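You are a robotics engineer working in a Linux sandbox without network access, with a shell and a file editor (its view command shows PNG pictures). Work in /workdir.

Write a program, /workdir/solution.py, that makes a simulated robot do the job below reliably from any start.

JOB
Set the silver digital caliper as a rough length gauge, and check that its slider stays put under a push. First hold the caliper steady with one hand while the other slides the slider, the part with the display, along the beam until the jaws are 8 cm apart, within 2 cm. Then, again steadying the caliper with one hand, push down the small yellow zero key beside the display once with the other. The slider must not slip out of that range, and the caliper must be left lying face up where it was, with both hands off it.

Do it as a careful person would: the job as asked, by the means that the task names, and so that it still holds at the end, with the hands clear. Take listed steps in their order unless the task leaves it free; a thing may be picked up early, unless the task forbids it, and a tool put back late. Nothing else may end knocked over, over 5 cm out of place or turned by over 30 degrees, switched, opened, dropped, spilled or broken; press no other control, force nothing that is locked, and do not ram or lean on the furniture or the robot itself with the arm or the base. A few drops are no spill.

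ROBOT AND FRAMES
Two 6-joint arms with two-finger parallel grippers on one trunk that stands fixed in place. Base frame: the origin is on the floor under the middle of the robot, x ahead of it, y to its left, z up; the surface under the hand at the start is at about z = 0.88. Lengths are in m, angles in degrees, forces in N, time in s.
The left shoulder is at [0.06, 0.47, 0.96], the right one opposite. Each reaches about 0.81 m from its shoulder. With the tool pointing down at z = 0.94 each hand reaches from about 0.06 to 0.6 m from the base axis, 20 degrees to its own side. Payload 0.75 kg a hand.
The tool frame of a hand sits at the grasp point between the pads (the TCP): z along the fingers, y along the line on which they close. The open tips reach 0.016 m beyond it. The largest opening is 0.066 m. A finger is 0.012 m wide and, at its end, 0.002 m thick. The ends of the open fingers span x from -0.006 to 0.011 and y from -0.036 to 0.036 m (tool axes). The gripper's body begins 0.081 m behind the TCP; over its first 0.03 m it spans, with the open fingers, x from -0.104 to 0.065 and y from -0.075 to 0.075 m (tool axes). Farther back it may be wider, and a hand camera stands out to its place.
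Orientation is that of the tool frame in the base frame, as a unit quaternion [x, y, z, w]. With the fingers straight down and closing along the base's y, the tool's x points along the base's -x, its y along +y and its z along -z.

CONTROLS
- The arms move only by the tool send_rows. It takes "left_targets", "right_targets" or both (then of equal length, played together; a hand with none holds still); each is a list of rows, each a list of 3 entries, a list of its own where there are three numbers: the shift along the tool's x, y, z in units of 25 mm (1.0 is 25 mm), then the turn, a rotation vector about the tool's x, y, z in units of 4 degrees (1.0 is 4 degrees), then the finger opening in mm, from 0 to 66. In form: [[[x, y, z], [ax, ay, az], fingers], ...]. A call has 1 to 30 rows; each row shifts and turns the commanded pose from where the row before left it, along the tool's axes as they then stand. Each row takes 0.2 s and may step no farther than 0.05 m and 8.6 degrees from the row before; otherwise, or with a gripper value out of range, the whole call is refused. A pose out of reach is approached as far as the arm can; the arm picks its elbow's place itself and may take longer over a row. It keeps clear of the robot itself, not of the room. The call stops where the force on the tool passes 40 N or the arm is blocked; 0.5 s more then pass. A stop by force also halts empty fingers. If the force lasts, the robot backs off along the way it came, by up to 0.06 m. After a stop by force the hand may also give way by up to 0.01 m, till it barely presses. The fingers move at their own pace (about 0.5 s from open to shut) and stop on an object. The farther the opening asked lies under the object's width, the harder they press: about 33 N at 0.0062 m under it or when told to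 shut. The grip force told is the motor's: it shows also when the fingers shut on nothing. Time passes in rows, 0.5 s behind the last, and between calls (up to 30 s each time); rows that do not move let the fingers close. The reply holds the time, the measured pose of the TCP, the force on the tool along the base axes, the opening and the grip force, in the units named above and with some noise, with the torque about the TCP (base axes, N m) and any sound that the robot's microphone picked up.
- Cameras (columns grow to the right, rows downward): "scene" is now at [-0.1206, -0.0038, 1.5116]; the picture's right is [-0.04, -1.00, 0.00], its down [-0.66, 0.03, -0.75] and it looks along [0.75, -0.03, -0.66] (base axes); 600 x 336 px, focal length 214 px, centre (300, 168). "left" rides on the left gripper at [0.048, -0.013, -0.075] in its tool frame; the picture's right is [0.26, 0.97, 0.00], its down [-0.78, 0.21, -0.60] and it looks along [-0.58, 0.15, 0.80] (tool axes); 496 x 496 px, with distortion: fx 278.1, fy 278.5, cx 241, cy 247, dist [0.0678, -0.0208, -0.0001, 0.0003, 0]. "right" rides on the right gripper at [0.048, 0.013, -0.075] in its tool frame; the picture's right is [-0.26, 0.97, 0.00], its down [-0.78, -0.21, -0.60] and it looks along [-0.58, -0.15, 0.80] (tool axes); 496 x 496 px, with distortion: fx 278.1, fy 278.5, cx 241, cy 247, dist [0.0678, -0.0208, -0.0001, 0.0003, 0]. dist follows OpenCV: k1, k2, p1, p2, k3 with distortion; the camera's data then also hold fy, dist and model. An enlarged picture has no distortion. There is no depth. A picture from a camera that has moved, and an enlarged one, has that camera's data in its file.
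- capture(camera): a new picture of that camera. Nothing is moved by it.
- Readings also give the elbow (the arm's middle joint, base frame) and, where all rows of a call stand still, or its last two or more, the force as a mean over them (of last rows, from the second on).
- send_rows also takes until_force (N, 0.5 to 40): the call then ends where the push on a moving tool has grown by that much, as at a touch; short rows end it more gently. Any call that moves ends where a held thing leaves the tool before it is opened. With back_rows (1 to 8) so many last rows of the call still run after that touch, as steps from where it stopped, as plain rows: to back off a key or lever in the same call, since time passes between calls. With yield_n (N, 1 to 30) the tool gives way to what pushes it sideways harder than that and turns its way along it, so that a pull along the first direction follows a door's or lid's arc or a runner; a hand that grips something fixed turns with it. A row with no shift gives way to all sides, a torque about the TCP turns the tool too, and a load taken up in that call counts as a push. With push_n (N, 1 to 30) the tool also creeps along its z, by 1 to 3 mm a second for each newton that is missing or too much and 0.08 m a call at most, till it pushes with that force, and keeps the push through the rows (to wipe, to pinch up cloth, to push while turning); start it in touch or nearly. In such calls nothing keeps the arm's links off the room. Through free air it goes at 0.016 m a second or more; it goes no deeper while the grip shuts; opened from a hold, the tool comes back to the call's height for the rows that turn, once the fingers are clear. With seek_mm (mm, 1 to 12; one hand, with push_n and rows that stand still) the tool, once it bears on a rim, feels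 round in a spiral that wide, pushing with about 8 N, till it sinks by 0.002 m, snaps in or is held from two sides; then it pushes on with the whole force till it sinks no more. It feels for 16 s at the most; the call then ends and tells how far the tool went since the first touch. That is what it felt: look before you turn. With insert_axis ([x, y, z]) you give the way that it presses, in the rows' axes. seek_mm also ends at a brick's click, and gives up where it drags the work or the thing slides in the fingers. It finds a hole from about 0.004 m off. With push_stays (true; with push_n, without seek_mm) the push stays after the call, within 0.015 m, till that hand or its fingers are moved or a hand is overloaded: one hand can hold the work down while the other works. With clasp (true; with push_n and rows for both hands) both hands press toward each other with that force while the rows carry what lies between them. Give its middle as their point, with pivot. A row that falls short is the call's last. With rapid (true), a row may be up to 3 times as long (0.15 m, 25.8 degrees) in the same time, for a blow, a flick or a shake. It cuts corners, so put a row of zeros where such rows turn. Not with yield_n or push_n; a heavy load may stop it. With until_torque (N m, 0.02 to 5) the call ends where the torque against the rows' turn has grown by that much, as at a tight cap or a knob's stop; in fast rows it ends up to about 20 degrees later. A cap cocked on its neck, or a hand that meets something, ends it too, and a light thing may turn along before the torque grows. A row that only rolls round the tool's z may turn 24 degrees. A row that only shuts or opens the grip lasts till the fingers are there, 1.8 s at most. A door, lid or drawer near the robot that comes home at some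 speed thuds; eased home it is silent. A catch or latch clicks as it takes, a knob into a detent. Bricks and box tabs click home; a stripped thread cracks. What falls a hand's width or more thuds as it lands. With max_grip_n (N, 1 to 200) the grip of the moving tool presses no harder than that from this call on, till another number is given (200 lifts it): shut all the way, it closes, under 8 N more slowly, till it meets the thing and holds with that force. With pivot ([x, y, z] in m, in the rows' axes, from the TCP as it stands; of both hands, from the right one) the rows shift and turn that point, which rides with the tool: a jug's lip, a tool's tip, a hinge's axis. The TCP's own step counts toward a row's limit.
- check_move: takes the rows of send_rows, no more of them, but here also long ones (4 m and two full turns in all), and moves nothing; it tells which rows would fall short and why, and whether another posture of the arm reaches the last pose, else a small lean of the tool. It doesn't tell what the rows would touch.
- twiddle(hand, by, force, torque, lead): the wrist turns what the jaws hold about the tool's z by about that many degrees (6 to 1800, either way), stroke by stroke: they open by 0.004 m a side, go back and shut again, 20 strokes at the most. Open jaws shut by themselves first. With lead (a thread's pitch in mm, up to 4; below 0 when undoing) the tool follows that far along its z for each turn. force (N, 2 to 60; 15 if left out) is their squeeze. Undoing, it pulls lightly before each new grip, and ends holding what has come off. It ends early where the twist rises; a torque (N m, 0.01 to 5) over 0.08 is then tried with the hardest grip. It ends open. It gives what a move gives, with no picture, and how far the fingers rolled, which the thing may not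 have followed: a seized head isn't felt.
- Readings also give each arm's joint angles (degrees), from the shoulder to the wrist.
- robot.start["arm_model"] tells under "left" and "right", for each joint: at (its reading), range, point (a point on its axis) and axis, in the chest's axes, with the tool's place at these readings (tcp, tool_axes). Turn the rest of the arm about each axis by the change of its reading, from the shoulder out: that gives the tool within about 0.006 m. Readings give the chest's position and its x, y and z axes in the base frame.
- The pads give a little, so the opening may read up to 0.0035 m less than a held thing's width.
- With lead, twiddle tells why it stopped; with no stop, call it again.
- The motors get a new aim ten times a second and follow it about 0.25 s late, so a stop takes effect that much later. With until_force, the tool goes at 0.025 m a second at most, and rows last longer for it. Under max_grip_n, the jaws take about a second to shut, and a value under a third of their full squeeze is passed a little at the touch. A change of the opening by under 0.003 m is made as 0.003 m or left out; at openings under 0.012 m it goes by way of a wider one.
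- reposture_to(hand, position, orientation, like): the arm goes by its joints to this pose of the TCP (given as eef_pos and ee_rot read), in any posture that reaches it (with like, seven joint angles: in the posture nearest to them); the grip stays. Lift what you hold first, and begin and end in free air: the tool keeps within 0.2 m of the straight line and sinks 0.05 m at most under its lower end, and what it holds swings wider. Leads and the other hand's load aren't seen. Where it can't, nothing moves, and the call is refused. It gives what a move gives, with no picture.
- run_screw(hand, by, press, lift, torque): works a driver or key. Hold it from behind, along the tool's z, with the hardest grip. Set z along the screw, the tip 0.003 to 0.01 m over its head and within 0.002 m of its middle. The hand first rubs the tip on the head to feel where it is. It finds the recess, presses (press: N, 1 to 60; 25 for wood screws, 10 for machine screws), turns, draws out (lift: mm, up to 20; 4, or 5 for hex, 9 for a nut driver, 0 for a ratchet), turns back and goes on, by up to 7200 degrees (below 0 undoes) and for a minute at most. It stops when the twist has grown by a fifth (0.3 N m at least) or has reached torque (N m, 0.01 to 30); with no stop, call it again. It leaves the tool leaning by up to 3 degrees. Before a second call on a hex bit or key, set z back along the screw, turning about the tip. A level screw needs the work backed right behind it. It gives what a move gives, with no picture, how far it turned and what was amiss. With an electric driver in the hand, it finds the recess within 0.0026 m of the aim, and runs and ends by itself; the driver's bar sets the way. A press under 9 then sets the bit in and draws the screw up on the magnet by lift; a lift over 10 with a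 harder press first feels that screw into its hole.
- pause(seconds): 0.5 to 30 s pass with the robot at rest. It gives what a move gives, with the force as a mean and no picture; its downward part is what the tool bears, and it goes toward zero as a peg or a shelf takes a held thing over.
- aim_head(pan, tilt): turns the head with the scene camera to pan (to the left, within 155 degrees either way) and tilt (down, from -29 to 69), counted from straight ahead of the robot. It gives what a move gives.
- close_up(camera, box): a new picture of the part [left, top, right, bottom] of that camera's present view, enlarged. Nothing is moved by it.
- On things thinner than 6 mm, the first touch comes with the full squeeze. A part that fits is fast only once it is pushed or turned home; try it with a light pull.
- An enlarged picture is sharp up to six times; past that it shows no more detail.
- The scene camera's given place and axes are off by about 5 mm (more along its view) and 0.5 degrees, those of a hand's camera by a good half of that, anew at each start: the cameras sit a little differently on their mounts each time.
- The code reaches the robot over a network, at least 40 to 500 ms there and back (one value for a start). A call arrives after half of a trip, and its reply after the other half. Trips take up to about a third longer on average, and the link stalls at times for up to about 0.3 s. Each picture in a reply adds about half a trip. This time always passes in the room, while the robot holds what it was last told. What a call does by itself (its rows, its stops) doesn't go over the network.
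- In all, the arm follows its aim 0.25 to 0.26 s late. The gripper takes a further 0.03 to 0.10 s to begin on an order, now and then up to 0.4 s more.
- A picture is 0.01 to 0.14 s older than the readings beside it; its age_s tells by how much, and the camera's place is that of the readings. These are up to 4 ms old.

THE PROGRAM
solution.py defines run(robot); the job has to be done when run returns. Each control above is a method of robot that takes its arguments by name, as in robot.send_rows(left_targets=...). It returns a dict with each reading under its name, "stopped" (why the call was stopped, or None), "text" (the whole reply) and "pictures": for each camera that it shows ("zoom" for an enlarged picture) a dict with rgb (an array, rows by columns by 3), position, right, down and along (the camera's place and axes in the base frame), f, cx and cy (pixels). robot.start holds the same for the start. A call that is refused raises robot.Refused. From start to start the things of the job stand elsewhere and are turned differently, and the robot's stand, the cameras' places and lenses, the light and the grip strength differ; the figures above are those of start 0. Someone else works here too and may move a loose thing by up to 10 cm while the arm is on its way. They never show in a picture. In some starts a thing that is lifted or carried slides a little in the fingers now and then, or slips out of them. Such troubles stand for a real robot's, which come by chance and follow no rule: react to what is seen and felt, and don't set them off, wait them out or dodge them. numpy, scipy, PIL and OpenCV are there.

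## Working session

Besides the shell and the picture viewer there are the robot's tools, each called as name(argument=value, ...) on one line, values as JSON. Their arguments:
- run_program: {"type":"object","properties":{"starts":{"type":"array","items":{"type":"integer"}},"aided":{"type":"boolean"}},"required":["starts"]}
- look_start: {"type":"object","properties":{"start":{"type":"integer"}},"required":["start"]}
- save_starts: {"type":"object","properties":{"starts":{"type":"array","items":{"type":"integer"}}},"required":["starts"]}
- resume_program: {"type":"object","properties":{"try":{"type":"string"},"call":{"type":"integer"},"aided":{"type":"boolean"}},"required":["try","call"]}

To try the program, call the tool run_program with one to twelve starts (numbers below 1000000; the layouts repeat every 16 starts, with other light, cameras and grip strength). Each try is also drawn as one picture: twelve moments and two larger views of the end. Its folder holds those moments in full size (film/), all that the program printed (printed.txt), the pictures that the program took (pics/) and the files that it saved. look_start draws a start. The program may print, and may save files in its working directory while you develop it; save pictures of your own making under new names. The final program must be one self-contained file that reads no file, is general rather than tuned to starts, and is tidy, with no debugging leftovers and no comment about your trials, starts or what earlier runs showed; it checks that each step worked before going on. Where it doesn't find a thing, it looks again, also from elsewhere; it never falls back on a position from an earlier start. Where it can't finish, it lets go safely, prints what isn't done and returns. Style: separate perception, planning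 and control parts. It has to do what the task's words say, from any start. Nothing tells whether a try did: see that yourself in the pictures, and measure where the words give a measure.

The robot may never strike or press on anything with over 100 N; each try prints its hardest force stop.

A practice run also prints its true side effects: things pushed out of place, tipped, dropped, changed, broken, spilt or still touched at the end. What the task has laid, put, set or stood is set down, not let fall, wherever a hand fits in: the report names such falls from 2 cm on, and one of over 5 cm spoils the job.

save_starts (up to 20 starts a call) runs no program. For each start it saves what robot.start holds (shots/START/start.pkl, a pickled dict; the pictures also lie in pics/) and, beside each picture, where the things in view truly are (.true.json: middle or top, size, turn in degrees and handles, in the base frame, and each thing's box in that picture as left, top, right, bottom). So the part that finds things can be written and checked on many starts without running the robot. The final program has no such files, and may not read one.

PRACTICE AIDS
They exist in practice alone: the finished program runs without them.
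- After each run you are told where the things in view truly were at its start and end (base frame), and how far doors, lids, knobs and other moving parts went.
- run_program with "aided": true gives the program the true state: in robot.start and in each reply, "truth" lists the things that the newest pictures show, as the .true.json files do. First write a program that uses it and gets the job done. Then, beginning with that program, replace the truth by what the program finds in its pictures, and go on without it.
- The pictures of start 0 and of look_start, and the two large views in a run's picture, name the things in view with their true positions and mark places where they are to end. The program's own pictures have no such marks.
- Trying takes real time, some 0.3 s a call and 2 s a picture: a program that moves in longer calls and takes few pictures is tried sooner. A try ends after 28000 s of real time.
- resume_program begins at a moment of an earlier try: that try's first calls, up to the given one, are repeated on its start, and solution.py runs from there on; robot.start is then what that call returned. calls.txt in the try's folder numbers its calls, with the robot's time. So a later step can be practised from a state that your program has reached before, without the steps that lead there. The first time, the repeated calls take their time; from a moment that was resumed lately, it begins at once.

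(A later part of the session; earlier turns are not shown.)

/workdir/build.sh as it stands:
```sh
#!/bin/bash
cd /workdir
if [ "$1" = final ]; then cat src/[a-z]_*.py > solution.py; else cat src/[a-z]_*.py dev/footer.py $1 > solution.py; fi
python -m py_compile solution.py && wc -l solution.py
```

```bash
cd /workdir && cat src/c_perception.py
```

```text
# ====================================================================== perception

DIRECTIONS = 12          # edge directions told apart in a coarse search
UNSEEN = 0.25            # what a hidden piece of edge counts in a coarse search
SIGHT_MARGIN = 18 * MM   # edges this near an arm's outline are not trusted
FINE_EDGES, COARSE_EDGES = caliper_edges(1.5 * MM), caliper_edges(5 * MM)


class View:
    """A picture with its camera, and what is known to stand in the way."""

    def __init__(self, picture, pose=None, balls=(), channel=np.min):
        self.rgb = np.asarray(picture["rgb"], np.float32)
        self.pose = camera_pose(picture) if pose is None else pose
        self.focal = np.array([picture["f"], picture.get("fy", picture["f"])])
        self.centre = np.array([picture["cx"], picture["cy"]]) - 0.5
        self.distortion = np.array(picture.get("dist", np.zeros(5)), float)
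        self.size = np.array(self.rgb.shape[1::-1])
        self.balls = np.reshape(balls, (-1, 4)) + [0.0, 0.0, 0.0, SIGHT_MARGIN]
        self.covered = np.zeros(self.rgb.shape[:2], np.uint8)
        # In its darkest channel all but bare metal is dark: bench, display and keys.
        self.grey = channel(cv2.GaussianBlur(self.rgb, (0, 0), 0.8), axis=2)

    def project(self, points):
        local = (points - self.pose[:3, 3]) @ self.pose[:3, :3]
        x, y = (local[..., k] / np.maximum(local[..., 2], 1e-3) for k in (0, 1))
        k1, k2, p1, p2, k3 = self.distortion
        r2 = np.minimum(x * x + y * y, 2.5)
        radial = 1 + r2 * (k1 + r2 * (k2 + r2 * k3))
        return self.centre + self.focal * np.stack(
            [x * radial + 2 * p1 * x * y + p2 * (r2 + 2 * x * x),
             y * radial + 2 * p2 * x * y + p1 * (r2 + 2 * y * y)], axis=-1)

    def cover_fingers(self, tool, opening):
        for side, hull in product((-1, 1), FINGER_HULLS):
            pixels = self.project(transform(tool, on_finger(hull, side, opening)))
            outline = cv2.convexHull(np.clip(pixels, -4000, 4000).astype(np.int32))
            cv2.fillConvexPoly(self.covered, outline, 1)
        self.covered = cv2.dilate(self.covered, np.ones((9, 9), np.uint8))

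    def shows(self, pixels):
        inside = np.all((pixels > 3) & (pixels < self.size - 4), axis=-1)
        column, row = np.clip(pixels, 0, self.size - 1).astype(int).T
        return inside & (self.covered[row, column] == 0)

    def behind_balls(self, points):
        rays = self.pose[:3, 3] - points
        offsets = self.balls[None, :, :3] - points[:, None]
        share = np.einsum("nbk,nk->nb", offsets, rays) / np.sum(rays ** 2, axis=1)[:, None]
        miss = np.linalg.norm(offsets - np.clip(share, 0, 1)[..., None] * rays[:, None], axis=2)
        return np.any(miss < self.balls[:, 3], axis=1)

    def box_around(self, points):
        pixels = self.project(points)
        low = np.clip(pixels.min(axis=0), 0, self.size - 40)
        high = np.clip(pixels.max(axis=0), low + 39, self.size)
        return [int(edge) for edge in (*low, *high)]


def camera_pose(picture):
    axes = np.array([picture["right"], picture["down"], picture["along"]], float).T
    return make_pose(Rotation.from_matrix(axes).as_matrix(), picture["position"])


def behind_box(points, eye, box):
    rays = eye - points
    rays = np.where(np.abs(rays) < 1e-9, 1e-9, rays)
    a, b = (box[0] - points) / rays, (box[1] - points) / rays
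    return np.maximum(np.minimum(a, b).max(axis=1), 0) < np.maximum(a, b).min(axis=1)


class Model:
    """Edges with an expected pose, and how far the pose and the slider may be off.

    A state holds the departure from what is expected, in units of the doubts:
    a turn about the pivot (3), a shift (3) and the slider's travel (1).
    """

    def __init__(self, edges, pose, pivot, turn_doubt, shift_doubt, gap=0.0, gap_doubt=0.0):
        self.edges, self.expected, self.pivot, self.expected_gap = edges, pose, pivot, gap
        self.doubts = np.r_[np.radians(turn_doubt) * np.ones(3), shift_doubt * np.ones(3), gap_doubt]

    def pose(self, state):
        change = state * self.doubts
        rotation = from_rotation_vector(change[:3])
        return make_pose(rotation, self.pivot - rotation @ self.pivot + change[3:6]) @ self.expected

    def gap(self, state):
        return self.expected_gap + state[6] * self.doubts[6]

    def local_points(self, edges, state):
        return edges.points + np.outer(edges.on("slider"), [self.gap(state), 0.0, 0.0])

    def pixels(self, view, edges, state):
        return view.project(transform(self.pose(state), self.local_points(edges, state)))

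    def unhidden(self, view, state):
        return self.edges

    def layout(self, view, state):
        """The unhidden edges with their pixels, the way to their bright sides, and their weights."""
        edges = self.unhidden(view, state)
        pixels = self.pixels(view, edges, state)
        along = self.pixels(view, replace(edges, points=edges.points + edges.steps), state) - pixels
        length = np.linalg.norm(along, axis=1) + 1e-9
        normals = np.c_[along[:, 1], -along[:, 0]] / length[:, None]
        return edges, pixels, normals, edges.weights * length


class CaliperModel(Model):
    def unhidden(self, view, state):
        pose, gap = self.pose(state), self.gap(state)
        points = self.local_points(self.edges, state)
        eye = transform(np.linalg.inv(pose), view.pose[:3, 3])
        hidden = view.behind_balls(transform(pose, points))
        margin = np.array([[-1, -1, 0], [1, 1, 0]]) * MM + [gap, 0.0, 0.0]
        for box in (SLIDER_BOX, WHEEL_BOX):
            hidden |= behind_box(points, eye, box + margin) & (points[:, 2] < 5 * MM)
        if gap < 5 * MM:
            hidden |= np.char.endswith(self.edges.parts, "face")
        return self.edges.select(~hidden)


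@dataclass(frozen=True)
class Fit:
    state: np.ndarray
    pose: np.ndarray
    gap: float
    found: dict              # for each part, the pixels of edge that were found
    expected: dict           # and those that should have been in sight

    def share(self, *parts):
        parts = parts or self.expected
        return sum(self.found[p] for p in parts) / (sum(self.expected[p] for p in parts) + 1e-9)

    def shows(self, *parts):
        return all(self.found[part] > 20 and self.share(part) > 0.6 for part in parts)

    @property
    def total(self):
        return sum(self.found.values())

    @property
    def merit(self):
        return self.total - 0.4 * sum(self.expected.values()) - 1.5 * np.sum(self.state ** 2)

    @property
    def caliper(self):
        return Caliper.lying(*self.pose[:2, 3], heading(self.pose), self.gap)


def find_steps(view, pixels, normals, reach, contrast):
    """For each piece, the offset along its normal to a step up in brightness, or NaN."""
    offsets = np.arange(-reach - 1.5, reach + 1.6, 0.5)
    spots = pixels[:, None] + offsets[:, None] * normals[:, None]
    profile = map_coordinates(view.grey, [spots[..., 1], spots[..., 0]], order=1, mode="nearest")
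    rise = profile[:, 4:] - profile[:, :-4]
    level = (profile[:, 4:] + profile[:, :-4]) / 2 + 20
    left, peak, right = rise[:, :-2], rise[:, 1:-1], rise[:, 2:]
    strength = np.where((peak >= left) & (peak > right), peak / level[:, 1:-1], 0)
    offsets = offsets[3:-3]
    best = np.argmax(np.minimum(strength, 3 * contrast) * (1 - 0.5 * (offsets / reach) ** 2), axis=1)
    pick = np.arange(len(pixels)), best
    bend = np.minimum(left[pick] - 2 * peak[pick] + right[pick], -1e-6)
    exact = offsets[best] + 0.25 * (left[pick] - right[pick]) / bend
    return np.where(strength[pick] > contrast, exact, np.nan)


def improve(view, model, state, edges, directions, errors, weights):
    """One Gauss-Newton step that moves the edges by the errors along the directions."""
    here = model.pixels(view, edges, state)
    slopes = np.array([np.sum((model.pixels(view, edges, state + 1e-3 * unit) - here) * directions, axis=1)
                       for unit in np.eye(7)]).T / 1e-3
    stiffness = slopes.T @ (weights[:, None] * slopes) + np.eye(7)
    return state + np.linalg.solve(stiffness, slopes.T @ (weights * errors) - state)


def refine(view, model, state, reaches=(8, 6, 4, 3, 2, 2), contrast=0.14):
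    """Pull the model onto the picture's edges."""
    for reach in reaches:
        edges, pixels, normals, weights = model.layout(view, state)
        weights = weights * view.shows(pixels)
        errors = find_steps(view, pixels, normals, reach, contrast)
        hit, errors = np.isfinite(errors), np.nan_to_num(errors)
        trust = 0.15 * weights * hit / (1 + (3 * errors / reach) ** 2)
        state = improve(view, model, state, edges, normals, errors, trust)
    found = weights * (hit & (np.abs(errors) < 1.2))
    parts = {part.split()[0] for part in model.edges.parts}
    return Fit(state, model.pose(state), model.gap(state),
               {part: found[edges.on(part)].sum() for part in parts},
               {part: weights[edges.on(part)].sum() for part in parts})


def direction_maps(grey, unseen, slack):
    """For each direction, how clearly a step up in brightness lies within slack pixels."""
    level = np.log(grey + 20)
    dx, dy = (cv2.Sobel(level, cv2.CV_32F, k, 1 - k) / 8 for k in (1, 0))
    strength = np.clip((np.hypot(dx, dy) - 0.04) / 0.12, 0, 1)
    angle = np.arctan2(dy, dx)
    spread = np.ones((2 * slack + 1,) * 2, np.uint8)
    maps = []
    for k in range(DIRECTIONS):
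        agrees = np.clip((np.cos(angle - 2 * np.pi * k / DIRECTIONS) - 0.8) / 0.14, 0, 1)
        near = cv2.blur(cv2.dilate((strength * agrees).astype(np.float32), spread), (3, 3))
        maps.append(np.where(unseen, np.float32(UNSEEN), near))
    return np.array(maps)


def score_shifts(maps, pixels, normals, weights, size):
    """How well the edges fit the maps when shifted right and down by 0 .. size - 1 pixels."""
    bins = np.round(np.arctan2(normals[:, 1], normals[:, 0]) * DIRECTIONS / (2 * np.pi)).astype(int)
    corners = np.round(pixels).astype(int)
    inside = np.all((corners >= 0) & (corners + size <= maps.shape[:0:-1]), axis=1)
    score = np.zeros(size[::-1], np.float32)
    for k, (x, y), weight in zip(bins[inside] % DIRECTIONS, corners[inside], weights[inside]):
        score += np.float32(weight) * maps[k, y:y + size[1], x:x + size[0]]
    return (score + UNSEEN * weights[~inside].sum()) / (weights.sum() + 1e-9)


def search(view, model, coarse_edges, reach, tries, contrast=0.14):
    """Find the model within reach pixels of where it is expected."""
    half = reach // 2
    shrunk = cv2.resize(view.grey, None, fx=0.5, fy=0.5, interpolation=cv2.INTER_AREA)
    covered = cv2.resize(view.covered, shrunk.shape[::-1], interpolation=cv2.INTER_NEAREST) > 0
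    maps = np.pad(direction_maps(shrunk, covered, 1), [(0, 0)] + [(2 * half, 2 * half)] * 2,
                  constant_values=UNSEEN)
    coarse = copy(model)
    coarse.edges = coarse_edges
    guesses = []
    for state in np.random.default_rng(0).normal(size=(tries, 7)) * (np.arange(tries) > 0)[:, None]:
        edges, pixels, normals, weights = coarse.layout(view, state)
        near = np.all((pixels > -reach) & (pixels < view.size + reach), axis=1)
        if near.sum() < 6:
            continue
        score = score_shifts(maps, pixels[near] / 2 + half, normals[near], np.sqrt(weights[near]),
                             np.array([2 * half + 1] * 2))
        _, best, _, corner = cv2.minMaxLoc(score)
        guesses.append((best, state, edges.select(near), pixels[near] + 2 * (np.array(corner) - half)))
    fits = [refine(view, model, np.zeros(7), contrast=contrast)]
    for _, state, edges, targets in sorted(guesses, key=lambda guess: -guess[0])[:6]:
        twice = edges.select(np.repeat(np.arange(len(targets)), 2))
        axes = np.tile(np.eye(2), (len(targets), 1))
        for _ in range(3):
            errors = (targets - model.pixels(view, edges, state)).ravel()
            state = improve(view, model, state, twice, axes, errors, np.full(len(errors), 0.1))
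        fits.append(refine(view, model, state, contrast=contrast))
    return max(fits, key=lambda fit: fit.merit)


def fit_mount(pictures, mount, opening):
    """A hand camera's pose in the tool frame, by the open fingers in its pictures, or None.

    In the blend of the pictures the background evens out and the fingers stay sharp.
    """
    blend = dict(pictures[0], rgb=np.mean([picture["rgb"] for picture in pictures], axis=0))
    edges = finger_edges(opening)
    model = Model(edges, np.eye(4), mount[:3, 3], 0.3, 3 * MM)
    fit = search(View(blend, mount, channel=np.max), model, edges.select(slice(None, None, 2)), 30, 8, 0.08)
    return np.linalg.inv(fit.pose) @ mount if min(fit.share("left"), fit.share("right")) > 0.75 else None


def scan_bench(view, area, gap):
    """The likeliest places of the caliper in an area (x0, y0, x1, y1) of the bench."""
    cell, border = 2 * MM, 70
    xs, ys = (np.arange(area[k] - border * cell, area[k + 2] + border * cell, cell) for k in (0, 1))
    grid = np.stack([*np.meshgrid(xs, ys), np.full((len(ys), len(xs)), BENCH_Z + BEAM_HEIGHT)], axis=-1)
    pixels = view.project(grid).astype(np.float32)
    plan = cv2.remap(view.grey, pixels[..., 0], pixels[..., 1], cv2.INTER_LINEAR,
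                     borderMode=cv2.BORDER_REPLICATE)
    maps = direction_maps(plan, np.zeros(plan.shape, bool), 1)
    size = np.array(plan.shape[::-1]) - 2 * border
    centre = np.r_[np.mean(np.reshape(area, (2, 2)), axis=0), BENCH_Z + BEAM_HEIGHT]
    best, best_yaw = np.zeros(size[::-1], np.float32), np.zeros(size[::-1])
    for yaw in np.arange(-180, 180, 2.0):
        caliper = centred_caliper(centre, yaw, gap)
        model = CaliperModel(COARSE_EDGES, caliper.pose, centre, 0, 0, gap)
        edges = model.unhidden(view, np.zeros(7))
        points = caliper.at(model.local_points(edges, np.zeros(7)))
        rays = view.pose[:3, 3] - points
        points += rays * (centre[2] - points[:, 2:]) / rays[:, 2:]
        normals = np.cross(UP, edges.steps @ caliper.pose[:3, :3].T)
        score = score_shifts(maps, (points - centre)[:, :2] / cell + border, normals, edges.weights, size)
        best_yaw[score > best] = yaw
        best = np.maximum(best, score)
    places = []
    for _ in range(2):
        column, row = cv2.minMaxLoc(best)[3]
        places.append(centred_caliper([xs[column + border], ys[row + border]], best_yaw[row, column], gap))
        cv2.circle(best, (column, row), 10, 0, -1)
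    return places


def centred_caliper(middle, yaw, gap):
    x, y = middle[:2] - turn("z", yaw)[:2, 0] * BEAM_LENGTH / 2
    return Caliper.lying(x, y, yaw, gap)


def fit_from_head(view, caliper):
    """The caliper in an enlarged picture of the head camera."""
    model = CaliperModel(FINE_EDGES, caliper.pose, caliper.middle, np.array([1, 1, 2.5]),
                         np.array([10, 10, 4]) * MM, caliper.gap, 4 * MM)
    return search(view, model, COARSE_EDGES, 30, 40)


def pixels_in_sight(view, caliper):
    """How much of the caliper's edges a picture should show."""
    model = CaliperModel(FINE_EDGES, caliper.pose, caliper.middle, 0, 0, caliper.gap)
    _, pixels, _, weights = model.layout(view, np.zeros(7))
    return weights @ view.shows(pixels)


@dataclass(frozen=True)
class Doubt:
    """How far a hand may be off against the caliper, and the search that this calls for."""
    turn: float
    shift: float
    reach: int
    tries: int


ROUGH = Doubt(3.0, 7 * MM, 80, 250)       # at a hand's first look
NEAR = Doubt(1.5, 3 * MM, 30, 50)         # after a long move
CLOSE = Doubt(0.4, 0.6 * MM, 30, 20)      # after a short one


def fit_from_hand(view, caliper, tool, doubt, gap_doubt):
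    """The caliper in a hand's picture."""
    model = CaliperModel(FINE_EDGES, caliper.pose, tool[:3, 3], doubt.turn, doubt.shift,
                         caliper.gap, gap_doubt)
    return search(view, model, COARSE_EDGES, doubt.reach, doubt.tries)
```

```bash
cd /workdir && cat src/d_planning.py src/e_control.py
```

```text
# ======================================================================== planning

SHOULDERS = {"left": np.array([0.06, 0.47, 0.96]), "right": np.array([0.06, -0.47, 0.96])}
UPPER_ARM, FOREARM, WRIST_TO_TCP = np.array([0.0595, 0.0, 0.3]), 0.3, 0.1998
# Waist, shoulder, elbow, forearm roll, wrist pitch, wrist roll.  The ranges leave out
# the stretched elbow and the straight wrist, where the arm cannot be steered finely.
JOINT_RANGES = np.array([[-170, 170], [-100, 66], [32, 170], [-130, 130], [12, 122], [-168, 168]])
JOINT_COMFORT = np.array([10, 15, 35, 30, 25, 20])
EASY_REACH = 0.57                                 # from the shoulder to the wrist

GRIP_SPOT = np.array([218.0, 0.0, -3.3]) * MM     # on the bench, to both sides of the beam's tail
PIN_SPOT = np.array([215.0, 0.0, 0.0]) * MM       # on top of the tail
PUSH_SPOT = np.array([0.0, -1.0, 0.0]) * MM       # at the foot of the slider's front, jaws shut
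KEY_SPOT = ZERO_KEY - [0.0, 1.2 * MM, 0.0]        # toward the rim, clear of the display
RUN_UP, LEAST_RUN_UP = 14 * MM, 8 * MM            # with shut jaws there is only the head to start on
SURVEY_SPOT = np.array([35.0, -15.0, 0.0]) * MM   # between the jaws
SURVEY_RANGES = np.array([100, 80]) * MM
HOLD_HOVERS = np.array([100, 40, 12]) * MM
WORK_HOVERS = np.array([40, 14]) * MM
CLEAR_HEIGHT = 100 * MM
LEAST_ROOM, AMPLE_ROOM = 8 * MM, 45 * MM


def shoulder_to_wrist(hand, tool):
    return tool[:3, 3] - WRIST_TO_TCP * tool[:3, 2] - SHOULDERS[hand]


def joints_for(hand, tool):
    wrist = shoulder_to_wrist(hand, tool)
    upper, crank = np.linalg.norm(UPPER_ARM), np.arctan2(UPPER_ARM[0], UPPER_ARM[2])
    bend = np.arccos(np.clip((wrist @ wrist - upper ** 2 - FOREARM ** 2) / (2 * upper * FOREARM), -1, 1))
    waist = np.arctan2(wrist[1], wrist[0])
    shoulder = (np.arctan2(np.hypot(*wrist[:2]), wrist[2]) - crank
                - np.arctan2(FOREARM * np.sin(bend), upper + FOREARM * np.cos(bend)))
    rest = turn("ZY", np.degrees([waist, shoulder + bend + crank])).T @ tool[:3, :3]
    return np.degrees([waist, shoulder, bend + crank, np.arctan2(rest[1, 2], rest[0, 2]),
                       np.arccos(np.clip(rest[2, 2], -1, 1)), np.arctan2(rest[2, 1], -rest[2, 0])])


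def arm_at(hand, joints):
    """The elbow, the wrist and the tool's pose."""
    elbow = SHOULDERS[hand] + turn("ZY", joints[:2]) @ UPPER_ARM
    forearm = turn("ZY", [joints[0], joints[1] + joints[2]])
    wrist = elbow + FOREARM * forearm[:, 2]
    rotation = forearm @ turn("ZYZ", joints[3:])
    return elbow, wrist, make_pose(rotation, wrist + WRIST_TO_TCP * rotation[:, 2])


def tool_for(hand, joints):
    return arm_at(hand, joints)[2]


def arm_balls(hand, joints):
    elbow, wrist, tool = arm_at(hand, joints)
    return np.r_[np.c_[transform(tool, HAND_BALLS[:, :3]), HAND_BALLS[:, 3]],
                 np.c_[np.linspace(wrist, elbow, 7)[1:], np.full(6, 38 * MM)]]


def room_between(balls, others):
    apart = np.linalg.norm(balls[:, None, :3] - others[:, :3], axis=2)
    return np.min(apart - balls[:, 3:] - others[:, 3])


def rest_pose(hand):
    """Beside the work, out of the head camera's sight of it."""
    side = np.sign(SHOULDERS[hand][1])
    return make_pose(turn("ZX", [180, 180]), [0.27, 0.31 * side, 1.12])


def tool_over(caliper, attitude, spot, height=0.0):
    """The tool's pose that has the fingertips at a height over a spot of the caliper."""
    rotation = turn("z", heading(caliper.pose)) @ attitude
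    return make_pose(rotation, caliper.at(spot) + height * UP - lowest_tip(rotation))


def can_pinch(attitude):
    """Only fingers that close along a level line get hold of the thin beam."""
    return abs(attitude[2, 1]) < 0.01


def hold_pose(caliper, hand, attitude, height=0.0):
    """The holding tool's pose over the tail, drawn in where the height would stretch the arm."""
    tool = tool_over(caliper, attitude, GRIP_SPOT if can_pinch(attitude) else PIN_SPOT)
    low = shoulder_to_wrist(hand, tool)
    high = low + height * UP
    high *= min(1.0, max(EASY_REACH, np.linalg.norm(low)) / np.linalg.norm(high))
    return make_pose(position=high - low) @ tool


def survey_pose(caliper, attitude, survey_range=SURVEY_RANGES[0]):
    """The tool's pose in which its camera sees both jaws past the open fingers."""
    rotation = turn("z", heading(caliper.pose)) @ attitude
    return make_pose(rotation, caliper.at(SURVEY_SPOT) - survey_range * rotation[:, 2])


def along_beam(length):
    return np.array([length, 0.0, 0.0])


@dataclass(frozen=True)
class Stance:
    """How one hand stands to the caliper for its share of the job."""
    hand: str
    attitude: np.ndarray     # the tool's rotation in a level frame along the beam
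    cost: float
    balls: np.ndarray        # all that the arm takes up while it works
    way_in: np.ndarray       # and on its way from rest


def crowding(room):
    return np.inf if room < LEAST_ROOM else 3 * max(0.0, 1 - room / AMPLE_ROOM) ** 2


def try_stance(hand, attitude, tools, cost):
    """The stance in which a hand goes through the poses in their order, or None if it cannot."""
    joints = np.array([joints_for(hand, tool) for tool in tools])
    margins = np.minimum(joints - JOINT_RANGES[:, 0], JOINT_RANGES[:, 1] - joints).min(axis=0)
    if margins.min() < 0 or np.ptp(joints, axis=0).max() > 90:
        return None
    balls = np.array([arm_balls(hand, posture) for posture in joints])
    body = balls[:, FINGER_BALLS:]
    cost += 3 * np.sum(np.maximum(0, 1 - margins / JOINT_COMFORT) ** 2)
    cost += crowding(np.min(body[..., 2] - body[..., 3]) - BENCH_Z)
    way_in = [arm_balls(hand, posture)
              for posture in np.linspace(joints_for(hand, rest_pose(hand)), joints[0], 8)]
    return Stance(hand, attitude, cost, np.concatenate(balls), np.concatenate(way_in))


def holding_stances(caliper):
    """A pinching hand may lean along the beam.  One that pins the tail down leans across it and reaches farther."""
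    pinches = [(0, lean, 0, 0.5 * (lean / 30) ** 2) for lean in range(-40, 41, 5)]
    pins = [(skew, 0, lean, 2 + 0.5 * (lean / 30) ** 2 + 0.2 * (skew / 30) ** 2)
            for skew, lean in product((-30, 0, 30), (-35, -25, -15, 15, 25, 35))]
    for hand, facing, (skew, along, across, cost) in product(HANDS, (0, 180), pinches + pins):
        attitude = turn("ZYX", [facing + skew, along, 180 + across])
        tools = [hold_pose(caliper, hand, attitude, height) for height in (HOLD_HOVERS[0], 0.0)]
        yield try_stance(hand, attitude, tools, cost)


def working_stances(caliper):
    """The tips' edge lies about across the beam, its end at the camera a little raised."""
    key = KEY_SPOT + along_beam(GAP)
    spots = [PUSH_SPOT - along_beam(LEAST_RUN_UP), PUSH_SPOT + along_beam(GAP), key + WORK_HOVERS[0] * UP, key]
    for hand, skew, pitch, lean in product(HANDS, range(-75, 76, 15), (-12, -22), range(-40, 41, 10)):
        attitude = turn("ZYX", [90 + skew, pitch, 180 + lean])
        tools = [survey_pose(caliper, attitude)] + [tool_over(caliper, attitude, spot) for spot in spots]
        cost = (skew / 75) ** 2 + 0.3 * (pitch / 22) ** 2 + 0.4 * (lean / 40) ** 2
        cost += 6 * max(0.0, -attitude[0, 2]) ** 2                     # the hand overhangs the slider
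        cost += 20 * (max(0.0, attitude[0, 0]) * attitude[2, 0]) ** 2  # the raised end leads and may climb
        cost += 0.6 * np.clip(skew / 30, 0, 1)                         # the fingers hide the slider
        yield try_stance(hand, attitude, tools, cost)


def wary_of(stance, failures):
    """The stance, made dearer by its likeness to those that have not worked."""
    angles = np.array([distance(make_pose(stance.attitude), make_pose(other.attitude))[1]
                       for other in failures if other.hand == stance.hand])
    return replace(stance, cost=stance.cost + 1.5 * np.sum(np.exp(-(angles / 15) ** 2)))


def plan_stances(caliper, failures=()):
    """The easiest pair of stances, holding and working, in which the arms keep apart."""
    holding, working = ([wary_of(stance, failures) for stance in stances(caliper) if stance]
                        for stances in (holding_stances, working_stances))
    pairs = sorted(((hold, work) for hold, work in product(holding, working) if hold.hand != work.hand),
                   key=lambda pair: pair[0].cost + pair[1].cost)
    best, least = None, np.inf
    for hold, work in pairs:
        if hold.cost + work.cost >= least:
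            break
        standing = hold.balls[len(hold.balls) // 2:]
        resting = work.way_in[:len(standing)]
        room = min(room_between(standing, np.r_[work.balls, work.way_in]), room_between(resting, hold.way_in))
        if hold.cost + work.cost + crowding(room) < least:
            best, least = (hold, work), hold.cost + work.cost + crowding(room)
    if best is None:
        raise JobError("the two hands cannot both get at the caliper")
    return best


# ========================================================================= control

ROW_SHIFT, ROW_TURN, ROWS_A_CALL = 25 * MM, 4.0, 30
STROKE, FAST, SLOW, GENTLE = 36 * MM, 22 * MM, 6 * MM, 3 * MM    # the mean way of a row
# How far friction keeps each joint from its aim after it has risen, and after it has fallen.
FIRST_LAGS = np.array([[-0.2, -0.55, -0.45, -0.2, -0.15, -0.3], [0.2, 1.65, 0.45, 0.2, 0.5, 0.3]])
READING_NOISE = np.array([0.06, 0.1, 0.2, 0.4, 0.3, 0.6])
JOINT_STIFFNESS = np.array([165, 275, 400, 40, 40, np.inf])      # N m / rad
SHOULDER = np.eye(6)[1]


class Body:
    """The link to the robot, with its newest readings and a count of the clicks it has heard."""

    def __init__(self, robot):
        self.robot, self.readings, self.clicks = robot, robot.start, 0

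    def call(self, control, **arguments):
        try:
            reply = getattr(self.robot, control)(**arguments)
        except self.robot.Refused as refusal:
            raise JobError(f"{control} was refused: {refusal}") from refusal
        self.clicks += str(reply.get("heard")).count("click")
        if "left_eef_pos" in reply:
            self.readings = reply
        return reply

    def picture(self, camera):
        return self.call("capture", camera=camera)["pictures"][camera]


def row_between(start, end, opening):
    step = np.linalg.inv(start) @ end
    return [(step[:3, 3] / ROW_SHIFT).tolist(),
            (np.degrees(rotation_vector(step[:3, :3])) / ROW_TURN).tolist(), float(opening / MM)]


class Arm:
    """One soft arm.  Its poses are those that its camera has confirmed, not the bare readings."""

    def __init__(self, body, hand):
        self.body, self.hand = body, hand
        self.aim, self.opening = self.reading, OPEN
        self.lags = FIRST_LAGS.copy()
        self.twist, self.shift = np.eye(3), np.zeros(3)
        self.mount = np.linalg.inv(self.reading) @ camera_pose(body.readings["pictures"][hand])

    @property
    def reading(self):
        readings = self.body.readings
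        return make_pose(Rotation.from_quat(readings[f"{self.hand}_ee_rot"]).as_matrix(),
                         readings[f"{self.hand}_eef_pos"])

    @property
    def joints(self):
        return joints_for(self.hand, self.reading)

    @property
    def width(self):
        return max(0.0, self.body.readings[f"{self.hand}_width"])

    @property
    def tool(self):
        return self.corrected(self.reading)

    @property
    def tip(self):
        return self.tool[:3, 3] + lowest_tip(self.tool[:3, :3])

    @property
    def balls(self):
        return arm_balls(self.hand, self.joints)

    def corrected(self, reading):
        return make_pose(self.twist @ reading[:3, :3], reading[:3, 3] + self.shift)

    def correct(self, tool):
        """Take in where the tool has been seen to be."""
        reading = self.reading
        self.twist, self.shift = tool[:3, :3] @ reading[:3, :3].T, tool[:3, 3] - reading[:3, 3]

    def play(self, aims):
        """Send the arm through the aims, a row for each."""
        for first in range(0, len(aims), ROWS_A_CALL):
            poses = [self.aim, *aims[first:first + ROWS_A_CALL]]
            rows = [row_between(a, b, self.opening) for a, b in zip(poses[:-1], poses[1:])]
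            stopped = self.body.call("send_rows", **{f"{self.hand}_targets": rows})["stopped"]
            self.aim = self.reading if stopped else poses[-1]
            if stopped:
                raise JobError(f"the {self.hand} arm was stopped: {stopped}")

    def set_fingers(self, opening):
        if opening != self.opening:
            self.opening = opening
            self.play([self.aim] * 4)

    def way(self, start, end, pace, eased=True):
        """Aims from one set of joint angles to another."""
        length, angle = distance(tool_for(self.hand, start), tool_for(self.hand, end))
        count = int(np.ceil(max(length / pace, angle / 4, np.abs(end - start).max() / 4, 1e-6)))
        shares = np.arange(1, count + 1) / count
        if eased:
            shares = (1 - np.cos(np.pi * shares)) / 2
        return [tool_for(self.hand, start + share * (end - start)) for share in shares]

    def wind_up(self, joints, force):
        """How far past their places the joints must aim to press with a force."""
        here = tool_for(self.hand, joints)[:3, 3]
        levers = np.array([tool_for(self.hand, joints + 0.1 * unit)[:3, 3] - here for unit in np.eye(6)])
        return np.degrees(levers @ force / np.radians(0.1) / JOINT_STIFFNESS)

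    def move(self, goal, pace=SLOW, force=None):
        """One move that aims past the goal by each joint's lag, and by a force if it ends in touch."""
        start, aimed = self.joints, joints_for(self.hand, self.aim)
        end = joints_for(self.hand, make_pose(self.twist.T @ goal[:3, :3], goal[:3, 3] - self.shift))
        lag = np.clip(start - aimed, *self.lags)
        sure = np.clip(np.array([end - start, start - end]) / READING_NOISE, 0, 1)
        lag += np.sum(sure * (self.lags - lag), axis=0)
        last = end - lag + (0 if force is None else self.wind_up(end, force))
        aims = self.way(aimed, start - lag, FAST) + self.way(start - lag, last, pace, eased=force is None)
        self.play(aims + aims[-1:] * 2)
        if force is None:
            self.learn_lags(start, last)

    def learn_lags(self, start, aimed):
        """A joint that has turned lags by its full friction; one that has not, by no more."""
        now = self.joints
        turned = np.array([now - start, start - now]) > 3 * READING_NOISE
        beyond = now - aimed - np.clip(now - aimed, *self.lags)
        change = np.where(turned.any(axis=0), turned * (now - aimed - self.lags), beyond)
        self.lags = np.sort(self.lags + 0.5 * np.clip(change, -0.5, 0.5), axis=0)

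    def lifted(self, height):
        """The joint angles with the hand lifted by the shoulder alone, which any posture allows."""
        lever = np.linalg.norm((self.reading[:3, 3] - SHOULDERS[self.hand])[:2])
        return self.joints - np.degrees(height / lever) * SHOULDER

    def rise(self, height):
        self.move(self.corrected(tool_for(self.hand, self.lifted(height))))

    def tap(self, depth, force, height):
        """Press down by a depth and come up to a height, each in a quick stroke of the shoulder.

        A key chatters under a fingertip that lingers or skids.
        """
        aimed = joints_for(self.hand, self.aim)
        down = self.lifted(-depth) - self.lags[0] + self.wind_up(self.joints, -force * UP)
        up = self.lifted(height) - self.lags[1]
        down, up = (np.where(SHOULDER, joints, aimed) for joints in (down, up))
        for start, end in ((aimed, down), (down, up)):
            stroke = self.way(start, end, STROKE, eased=False)
            self.play(stroke + stroke[-1:] * 2)

    def rest(self):
        """Clear the bench and go to rest with open fingers."""
        missing = CLEAR_HEIGHT - (self.reading[2, 3] - BENCH_Z)
        if missing > 10 * MM:
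            self.rise(missing)
        self.twist, self.shift, self.opening = np.eye(3), np.zeros(3), OPEN
        self.move(rest_pose(self.hand), FAST)
```

```bash
cd /workdir && cat src/f_job.py; cat dev/footer.py; cat dev/sum.py
```

```text
# ============================================================================= job

WORK_AREA = (0.15, -0.4, 0.66, 0.4)
HEAD_VIEWS = ((0, 50), (25, 45), (-25, 45), (0, 62))      # pan and tilt
LEAST_SIGHT = 90                                          # pixels of edge
GRIP_OPENING = 36 * MM
BENCH_TOUCH, PIN_FORCE, SLIDER_PUSH = 3.0, 12.0, 2.0      # N
PIN_LEEWAY = np.array([15, 7, 3]) * MM
PUSH_STEP = 14 * MM
TRIM_LIMITS = np.array([[-5, -4, -5], [6, 4, -2]]) * MM   # they keep the tips down on the beam
KEY_TRIES = ((8.0, 0.0), (10.0, -1.5 * MM), (12.0, 1.5 * MM))    # force, and shift across the beam
KEY_HOVER, KEY_TRAVEL = 5.5 * MM, 1 * MM
ATTEMPTS = 5


def likely_gaps(gap, step):
    """The given gap, then others from the nearest to the farthest."""
    return [gap, *sorted(np.arange(0.0, GAP + 2 * GAP_TOLERANCE, step), key=lambda other: abs(other - gap))]


class Job:
    def __init__(self, robot):
        self.body = Body(robot)
        self.arms = {hand: Arm(self.body, hand) for hand in HANDS}
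        self.overview = self.caliper = self.holding = self.working = None
        self.failures = []
        self.cameras_measured = self.key_pressed = False

    @property
    def holder(self):
        return self.arms[self.holding.hand] if self.holding else None

    @property
    def worker(self):
        return self.arms[self.working.hand]

    @property
    def gap_is_set(self):
        return bool(self.caliper) and abs(self.caliper.gap - GAP) < GAP_TOLERANCE

    # ---- looking

    def measure_camera(self, arm):
        """Find how a hand's camera sits, if need be with its fingers against other backgrounds."""
        pictures = []
        for roll in (0, 40, -40, 0):
            pictures.append(self.body.picture(arm.hand))
            mount = fit_mount(pictures, arm.mount, arm.width)
            arm.move(rest_pose(arm.hand) @ make_pose(turn("z", roll if mount is None else 0)), FAST)
            if mount is not None:
                arm.mount = mount
                return
        raise JobError(f"the {arm.hand} camera does not show its fingers")

    def head_view(self, guess):
        """An enlarged picture of the place where the caliper is thought to be."""
        corners = guess.at([[u, v, 0.0] for u in (-0.04, BEAM_LENGTH + 0.03) for v in (-0.07, 0.04)])
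        reply = self.body.call("close_up", camera="scene", box=self.overview.box_around(corners))
        return View(reply["pictures"]["zoom"], balls=np.concatenate([arm.balls for arm in self.arms.values()]))

    def find_caliper(self):
        for pan, tilt in HEAD_VIEWS:
            self.body.call("aim_head", pan=pan, tilt=tilt)
            self.overview = View(self.body.picture("scene"))
            for gap in likely_gaps(self.caliper.gap if self.caliper else 0.0, 20 * MM):
                for guess in scan_bench(self.overview, WORK_AREA, gap):
                    fit = fit_from_head(self.head_view(guess), guess)
                    if fit.share() > 0.7 and fit.shows("head", "slider"):
                        self.caliper = fit.caliper
                        return
        raise JobError("no caliper is to be seen")

    def check_place(self, leeway):
        """Where the head sees the caliper now; unless the arms hide it, it must have kept its place."""
        view = self.head_view(self.caliper)
        in_sight = pixels_in_sight(view, self.caliper)
        if in_sight < 2 * LEAST_SIGHT:
            return self.caliper
        fit = fit_from_head(view, self.caliper)
        ends = [[0.0, 0.0, 0.0], along_beam(BEAM_LENGTH)]
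        shifts = np.linalg.norm(fit.caliper.at(ends) - self.caliper.at(ends), axis=1)
        if fit.total < 0.5 * in_sight or shifts.max() > leeway:
            raise CaliperMoved("the caliper has been moved")
        return fit.caliper if fit.shows("head", "slider") else self.caliper

    def hand_view(self, arm):
        other = self.worker if arm is self.holder else self.holder
        view = View(self.body.picture(arm.hand), arm.tool @ arm.mount, other.balls)
        view.cover_fingers(arm.tool, arm.width)
        return view

    def take_in(self, arm, fit):
        self.caliper = self.caliper.with_gap(fit.gap)
        arm.correct(self.caliper.pose @ np.linalg.inv(fit.pose) @ arm.tool)

    def glance(self, arm, doubt, one_of=("beam", "slider"), gap_doubt=0.5 * MM):
        """Measure where a hand is against the caliper, if its camera shows enough, with one of some parts."""
        view = self.hand_view(arm)
        in_sight = pixels_in_sight(view, self.caliper)
        if in_sight < LEAST_SIGHT:
            return False
        fit = fit_from_hand(view, self.caliper, arm.tool, doubt, gap_doubt)
        seen = fit.share() > 0.55 and fit.total > 0.45 * in_sight and any(map(fit.shows, one_of))
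        if seen:
            self.take_in(arm, fit)
        return seen

    def hand_look(self, arm, doubt, **needs):
        if not (self.glance(arm, doubt, **needs) or self.glance(arm, doubt, **needs)):
            raise JobError(f"the {arm.hand} camera does not show the caliper where it was")

    def measure_gap(self, doubt=NEAR):
        """Look at both jaws from above with the working hand."""
        arm = self.worker
        for survey_range in SURVEY_RANGES:
            arm.move(survey_pose(self.caliper, self.working.attitude, survey_range), FAST)
            arm.set_fingers(OPEN)
            view = self.hand_view(arm)
            for gap in likely_gaps(self.caliper.gap, 10 * MM):
                fit = fit_from_hand(view, self.caliper.with_gap(gap), arm.tool, doubt, 4 * MM)
                if fit.shows("head", "slider"):
                    self.take_in(arm, fit)
                    return
        raise JobError(f"the {arm.hand} camera does not show the caliper's jaws")

    def check_hold(self):
        arm = self.holder
        if can_pinch(self.holding.attitude):
            held = abs(arm.width - BEAM_WIDTH) < 4.5 * MM
        else:
            self.hand_look(arm, CLOSE)
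            held = np.all(np.abs(self.caliper.spot_of(arm.tip) - PIN_SPOT) < PIN_LEEWAY)
        if not held:
            raise JobError("the holding fingers are off the beam")

    def check_gap(self):
        if not self.gap_is_set:
            raise JobError(f"the jaws are {self.caliper.gap / MM:.0f} mm apart")

    # ---- the steps

    def take_hold(self):
        """Pinch the beam's tail with the fingertips on the bench, or pin it down with them."""
        arm, attitude = self.holder, self.holding.attitude
        for height, pace, doubt in zip(HOLD_HOVERS, (FAST, SLOW, SLOW), (ROUGH, NEAR, NEAR)):
            arm.move(hold_pose(self.caliper, arm.hand, attitude, height), pace)
            self.check_place(12 * MM)
            self.hand_look(arm, doubt, one_of=("tail", "slider"))
            arm.opening = GRIP_OPENING
        if can_pinch(attitude):
            arm.move(hold_pose(self.caliper, arm.hand, attitude), GENTLE, -BENCH_TOUCH * UP)
            self.hand_look(arm, NEAR, one_of=("tail", "slider"))
            if np.linalg.norm(self.caliper.spot_of(arm.tip) - GRIP_SPOT) > 7 * MM:
                raise JobError("the holding fingers did not come down beside the beam")
            arm.set_fingers(0.0)
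        else:
            arm.set_fingers(0.0)
            arm.move(hold_pose(self.caliper, arm.hand, attitude), GENTLE, -PIN_FORCE * UP)
            self.hand_look(arm, NEAR)
        self.check_hold()
        self.caliper = self.check_place(25 * MM)

    def hover_over(self, spot):
        """Bring the working hand's shut fingers down to just over a spot."""
        arm, attitude = self.worker, self.working.attitude
        arm.move(tool_over(self.caliper, attitude, spot, WORK_HOVERS[0]))
        arm.set_fingers(OPEN)
        self.hand_look(arm, NEAR)
        arm.set_fingers(0.0)
        arm.move(tool_over(self.caliper, attitude, spot, WORK_HOVERS[1]))
        self.glance(arm, CLOSE)

    def push_slider(self):
        """Run the fingertips along the beam against the slider's foot, as long as it follows."""
        arm, attitude, forward = self.worker, self.working.attitude, self.caliper.pose[:3, 0]
        start = PUSH_SPOT + along_beam(max(self.caliper.gap - RUN_UP, -LEAST_RUN_UP))
        self.hover_over(start)
        arm.move(tool_over(self.caliper, attitude, start, 1 * MM))
        self.glance(arm, CLOSE)
        trim, ahead = np.clip(0.0, *TRIM_LIMITS), 0.0
        steps = int(np.ceil((GAP - self.caliper.gap) / PUSH_STEP)) + 1
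        for gap in np.linspace(self.caliper.gap + 2 * MM, GAP, steps):
            self.check_hold()
            wanted = PUSH_SPOT + along_beam(gap)
            arm.move(tool_over(self.caliper.with_gap(gap), attitude, wanted + trim), force=SLIDER_PUSH * forward)
            self.caliper = self.caliper.with_gap(max(self.caliper.gap, self.caliper.spot_of(arm.tip)[0] - ahead))
            self.glance(arm, CLOSE, gap_doubt=5 * MM)
            tip = self.caliper.spot_of(arm.tip)
            ahead = tip[0] - self.caliper.gap
            climbed, stuck = ahead > 6 * MM or tip[2] > 5 * MM, gap - tip[0] > 12 * MM
            if climbed or stuck:
                break
            trim = np.clip(trim + 0.5 * (wanted - tip), *TRIM_LIMITS)
        arm.move(make_pose(position=-6 * MM * forward + 10 * MM * UP) @ arm.tool)
        arm.rise(30 * MM)

    def set_gap(self):
        self.measure_gap(ROUGH)
        for _ in range(3):
            if self.caliper.gap < GAP - GAP_TOLERANCE / 2:
                self.push_slider()
                self.measure_gap()
        self.check_gap()

    def press_key(self):
        """Press the zero key; try again only if it has not clicked."""
        arm = self.worker
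        for force, shift in KEY_TRIES:
            spot = KEY_SPOT + [0.0, shift, 0.0]
            self.hover_over(spot + along_beam(self.caliper.gap))
            self.check_hold()
            key, clicks = spot + along_beam(self.caliper.gap), self.body.clicks
            try:
                arm.move(tool_over(self.caliper, self.working.attitude, key, KEY_HOVER))
                arm.tap(self.caliper.spot_of(arm.tip)[2] - key[2] + KEY_TRAVEL, force, WORK_HOVERS[0])
            finally:
                self.key_pressed = self.body.clicks > clicks
            if self.key_pressed:
                return
        raise JobError("the zero key does not click")

    def let_go(self):
        """Take both hands off the caliper and to rest, the holding one last."""
        for arm in sorted(self.arms.values(), key=lambda arm: arm is self.holder):
            for _ in range(3):
                try:
                    if arm is self.holder and can_pinch(self.holding.attitude) and not arm.opening:
                        arm.set_fingers(GRIP_OPENING)
                    arm.rest()
                    break
                except JobError as error:
                    print(f"While letting go, {error}.")

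    def attempt(self):
        """Do what is left of the job, from the arms at rest to the arms at rest."""
        if not self.cameras_measured:
            for arm in self.arms.values():
                self.measure_camera(arm)
            self.cameras_measured = True
        self.find_caliper()
        if not self.key_pressed:
            self.holding, self.working = plan_stances(self.caliper, self.failures)
            on_trial = self.holding
            try:
                self.take_hold()
                on_trial = self.working
                self.set_gap()
                self.press_key()
                self.measure_gap()
                self.check_gap()
            except JobError as error:
                if not isinstance(error, CaliperMoved):
                    self.failures.append(on_trial)
                raise
            self.let_go()
            self.find_caliper()
        self.check_gap()

    def do(self):
        for _ in range(ATTEMPTS):
            try:
                self.attempt()
                print(f"Done: the zero key is pressed and the jaws stay {self.caliper.gap / MM:.0f} mm apart.")
                return
            except JobError as error:
                print(f"Letting go, because {error}.")
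                self.let_go()
        print("Not done:", "the check of the gap after the press." if self.key_pressed else
              "pressing the zero key." if self.gap_is_set else "setting the gap and pressing the zero key.")


def run(robot):
    Job(robot).do()


# ---------------------------------------------------------------- development only
import pickle as _pk
np.set_printoptions(suppress=True, precision=1, linewidth=220)
_log = open("dev.log", "w")
_J = {}
_n = [0]
_calls = []
def _say(*a): print(*a, file=_log, flush=True)
def _truth(r):
    for t in r.get("truth", []) or []:
        _J[t["name"]] = t
    return " ".join(f"{t['name'].split()[1]}={t['now']*1e3:.1f}" for t in r.get("truth", []) or [] if t["name"].startswith("caliper") and "now" in t)
def _overlay(view, fit, name, edges=None):
    sc = 1.0
    im = np.ascontiguousarray(view.rgb[..., ::-1].astype("u1"))
    cs, _ = cv2.findContours(view.covered, cv2.RETR_LIST, cv2.CHAIN_APPROX_SIMPLE)
    cv2.drawContours(im, cs, -1, (255, 128, 0), 1)
    m = CaliperModel(FINE_EDGES, fit.pose, np.zeros(3), 0, 0, fit.gap)
    e, px, n, w = m.layout(view, np.zeros(7)); sh = view.shows(px); err = find_steps(view, px, n, 2, .14)
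    for p, s, r in zip(px, sh, err):
        if s: cv2.circle(im, tuple(int(v) for v in np.round(p * 16)), 12, (0, 255, 0) if abs(r) < 1.2 else (0, 0, 255), -1, cv2.LINE_AA, 4)
    k = view.project(transform(fit.pose, ZERO_KEY + [fit.gap, 0, 0]))
    cv2.drawMarker(im, tuple(int(v) for v in np.clip(np.round(k), -999, 999)), (0, 255, 255), cv2.MARKER_CROSS, 8)
    cv2.putText(im, name, (4, 14), 0, .45, (0, 255, 255))
    cv2.imwrite(f"ov_{name}.jpg", im)
def _fmt(f): return " ".join(f"{p[0]}{f.found[p]:.0f}/{f.expected[p]:.0f}" for p in sorted(f.found))
def _wrap_fit(fn, tag):
    def g(view, caliper, *a, **k):
        fit = fn(view, caliper, *a, **k); _n[0] += 1
        _overlay(view, fit, f"{_n[0]:02d}{tag}")
        extra = ""
        if tag == "hand":
            tool = a[0]; tip = tool[:3, 3] + lowest_tip(tool[:3, :3])
            extra = f"tip {transform(np.linalg.inv(fit.pose), tip) * 1e3} was {transform(np.linalg.inv(caliper.pose), tip) * 1e3}"
        else:
            extra = f"at {transform(fit.pose, [.11, -.012, 0]) * 1e3} yaw {heading(fit.pose):.1f}"
        _say(f"  LOOK{_n[0]:02d} {tag} {_fmt(fit)} st {fit.state} gap {fit.gap * 1e3:.1f} {extra} {_J.get('last', '')}")
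        _pk.dump((dict(pose=view.pose, balls=view.balls), caliper.pose, caliper.gap, [vars(x) if isinstance(x, Doubt) else x for x in a], k, fit.pose, fit.gap, _J.get("call"), _J.get("w")), open(f"fit_{_n[0]:02d}.pkl", "wb"))
        return fit
    return g
fit_from_hand = _wrap_fit(fit_from_hand, "hand"); fit_from_head = _wrap_fit(fit_from_head, "head")
_move = Arm.move
def _mv(self, goal, pace=SLOW, force=None):
    try: return _move(self, goal, pace, force)
    finally:
        job = _J["job"]; c = job.caliper
        R = np.eye(3) if c is None else c.pose[:3, :3].T
        tip = self.tip * 1e3 if c is None else transform(np.linalg.inv(c.pose), self.tip) * 1e3
        r = self.body.readings
        _say(f"{r['time']:.0f}s c{_J.get('call')} {self.hand[0]} tip {tip} err {R @ (self.tool[:3, 3] - goal[:3, 3]) * 1e3} {distance(self.tool, goal)[1]:.1f} F {R @ r[self.hand + '_contact_force']} w {self.width * 1e3:.1f}", "" if force is None else f"push {np.linalg.norm(force):.1f}", r["stopped"] or "")
Arm.move = _mv
def _wrap_step(name):
    fn = getattr(Job, name)
    def g(self, *a, **k):
        _say("==", name); return fn(self, *a, **k)
    setattr(Job, name, g)
for _name in ("take_hold", "measure_gap", "push_slider", "press_key", "let_go", "find_caliper"):
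    if hasattr(Job, _name): _wrap_step(_name)
_plan = plan_stances
def plan_stances(c, f=()):
    h, w = _plan(c, f)
    eul = lambda R: np.round(Rotation.from_matrix(R @ turn("x", 180)).as_euler("ZYX", degrees=True))
    _say("PLAN", h.hand, eul(h.attitude), f"{h.cost:.1f}", eul(w.attitude), f"{w.cost:.1f}")
    return h, w
_init = Job.__init__
def _ini(self, robot): _J["job"] = self; _init(self, robot)
Job.__init__ = _ini
class _Spy:
    def __init__(s, r): s._r = r; s.start = r.start; s.Refused = r.Refused; s.keys = set(r.start); _J["call"] = 0
    def __getattr__(s, name):
        def g(**k):
            out = getattr(s._r, name)(**k); _J["call"] += 1
            if "truth" in out:
                _J["last"] = _truth(out)
                for t in out["truth"] or []:
                    p = t.get("centre")
                    if t["name"] != "digital caliper": continue
                    o = _J.setdefault("pos", {}).setdefault(t["name"], (p, t.get("yaw")))
                    if np.linalg.norm(np.subtract(o[0], p)) > .003: _say("  MOVED", _J["call"], t["name"], o, p, t.get("yaw")); _J["pos"][t["name"]] = (p, t.get("yaw"))
            if "left_width" in out: _J["w"] = (out["left_width"], out["right_width"])
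            for line in out["text"].splitlines():
                if any(w in line.lower() for w in ("sound", "heard", "click", "thud", "short", "reach")): _say("  TEXT", line[:200])
            _calls.append((name, k, {a: b for a, b in out.items() if a != "pictures"}))
            return out
        return g
_run = run
def run(robot):
    try: _run(_Spy(robot))
    except Exception as e:
        import traceback; traceback.print_exc(file=_log); _log.flush(); print("CRASH", repr(e)[:200])
    finally: _pk.dump(_calls, open("calls.pkl", "wb"))
import sys,re,glob,pickle,numpy as np
for d in sorted(glob.glob(f'/workdir/runs/{sys.argv[1]}*')):
    try: L=open(d+'/dev.log').read().splitlines(); M=[l for l in L if 'MOVED' in l]; L=[l for l in L if 'MOVED' not in l]; [print(l) for l in M]
    except FileNotFoundError: continue
    print('##',d.split('/')[-1],' | '.join(l for l in L if l.startswith('PLAN')), ' '.join(l.split()[1][:4] for l in L if l.startswith('==')))
    st=None; push=[]; worst=(9,''); 
    for i,l in enumerate(L):
        if l.startswith('=='): st=l.split()[1]
        if 'MOVED' in l and 'caliper' in l: print('  ',l.strip()[:150])
        if 'LOOK' in l:
            m=re.findall(r'([bhst])(\d+)/(\d+)',l); sh=sum(int(a[1]) for a in m)/max(1,sum(int(a[2]) for a in m))
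            if sh<worst[0]: worst=(sh,l.strip()[:110])
            if st=='push_slider' and 'push' in L[i-1]:
                t=[float(x) for x in re.search(r'tip \[([^\]]*)\]',l).group(1).split()]; g=float(re.search(r'gap (\S+)',l).group(1))
                push.append(f'{t[0]-g:.0f}/{t[1]:.0f}/{t[2]:.1f}')
        if st=='push_slider' and 'push 2' in l and 'LOOK' not in L[i+1]: push.append('('+'/'.join(re.search(r'tip \[([^\]]*)\]',l).group(1).split()[1:])+')')
        if st=='press_key' and 'push' in l and 'LOOK' not in l and '==' not in l: print('   press',re.search(r'err \[[^\]]*\]',l).group(0))
    print('   push',' '.join(push)); print('   worst %.2f'%worst[0],worst[1])
    c=pickle.load(open(d+'/calls.pkl','rb'))
    F=max(np.linalg.norm(r[h+'_contact_force']) for n,k,r in c if 'left_width' in r for h in('left','right'))
    print('   maxF %.0f'%F,'heard',[r['heard'] for n,k,r in c if r.get('heard')],'stopped',[r['stopped'] for n,k,r in c if r.get('stopped')])
```

```bash
cd /workdir && cp -r src src_bak7 && ./build.sh
```

```text
1231 solution.py
```

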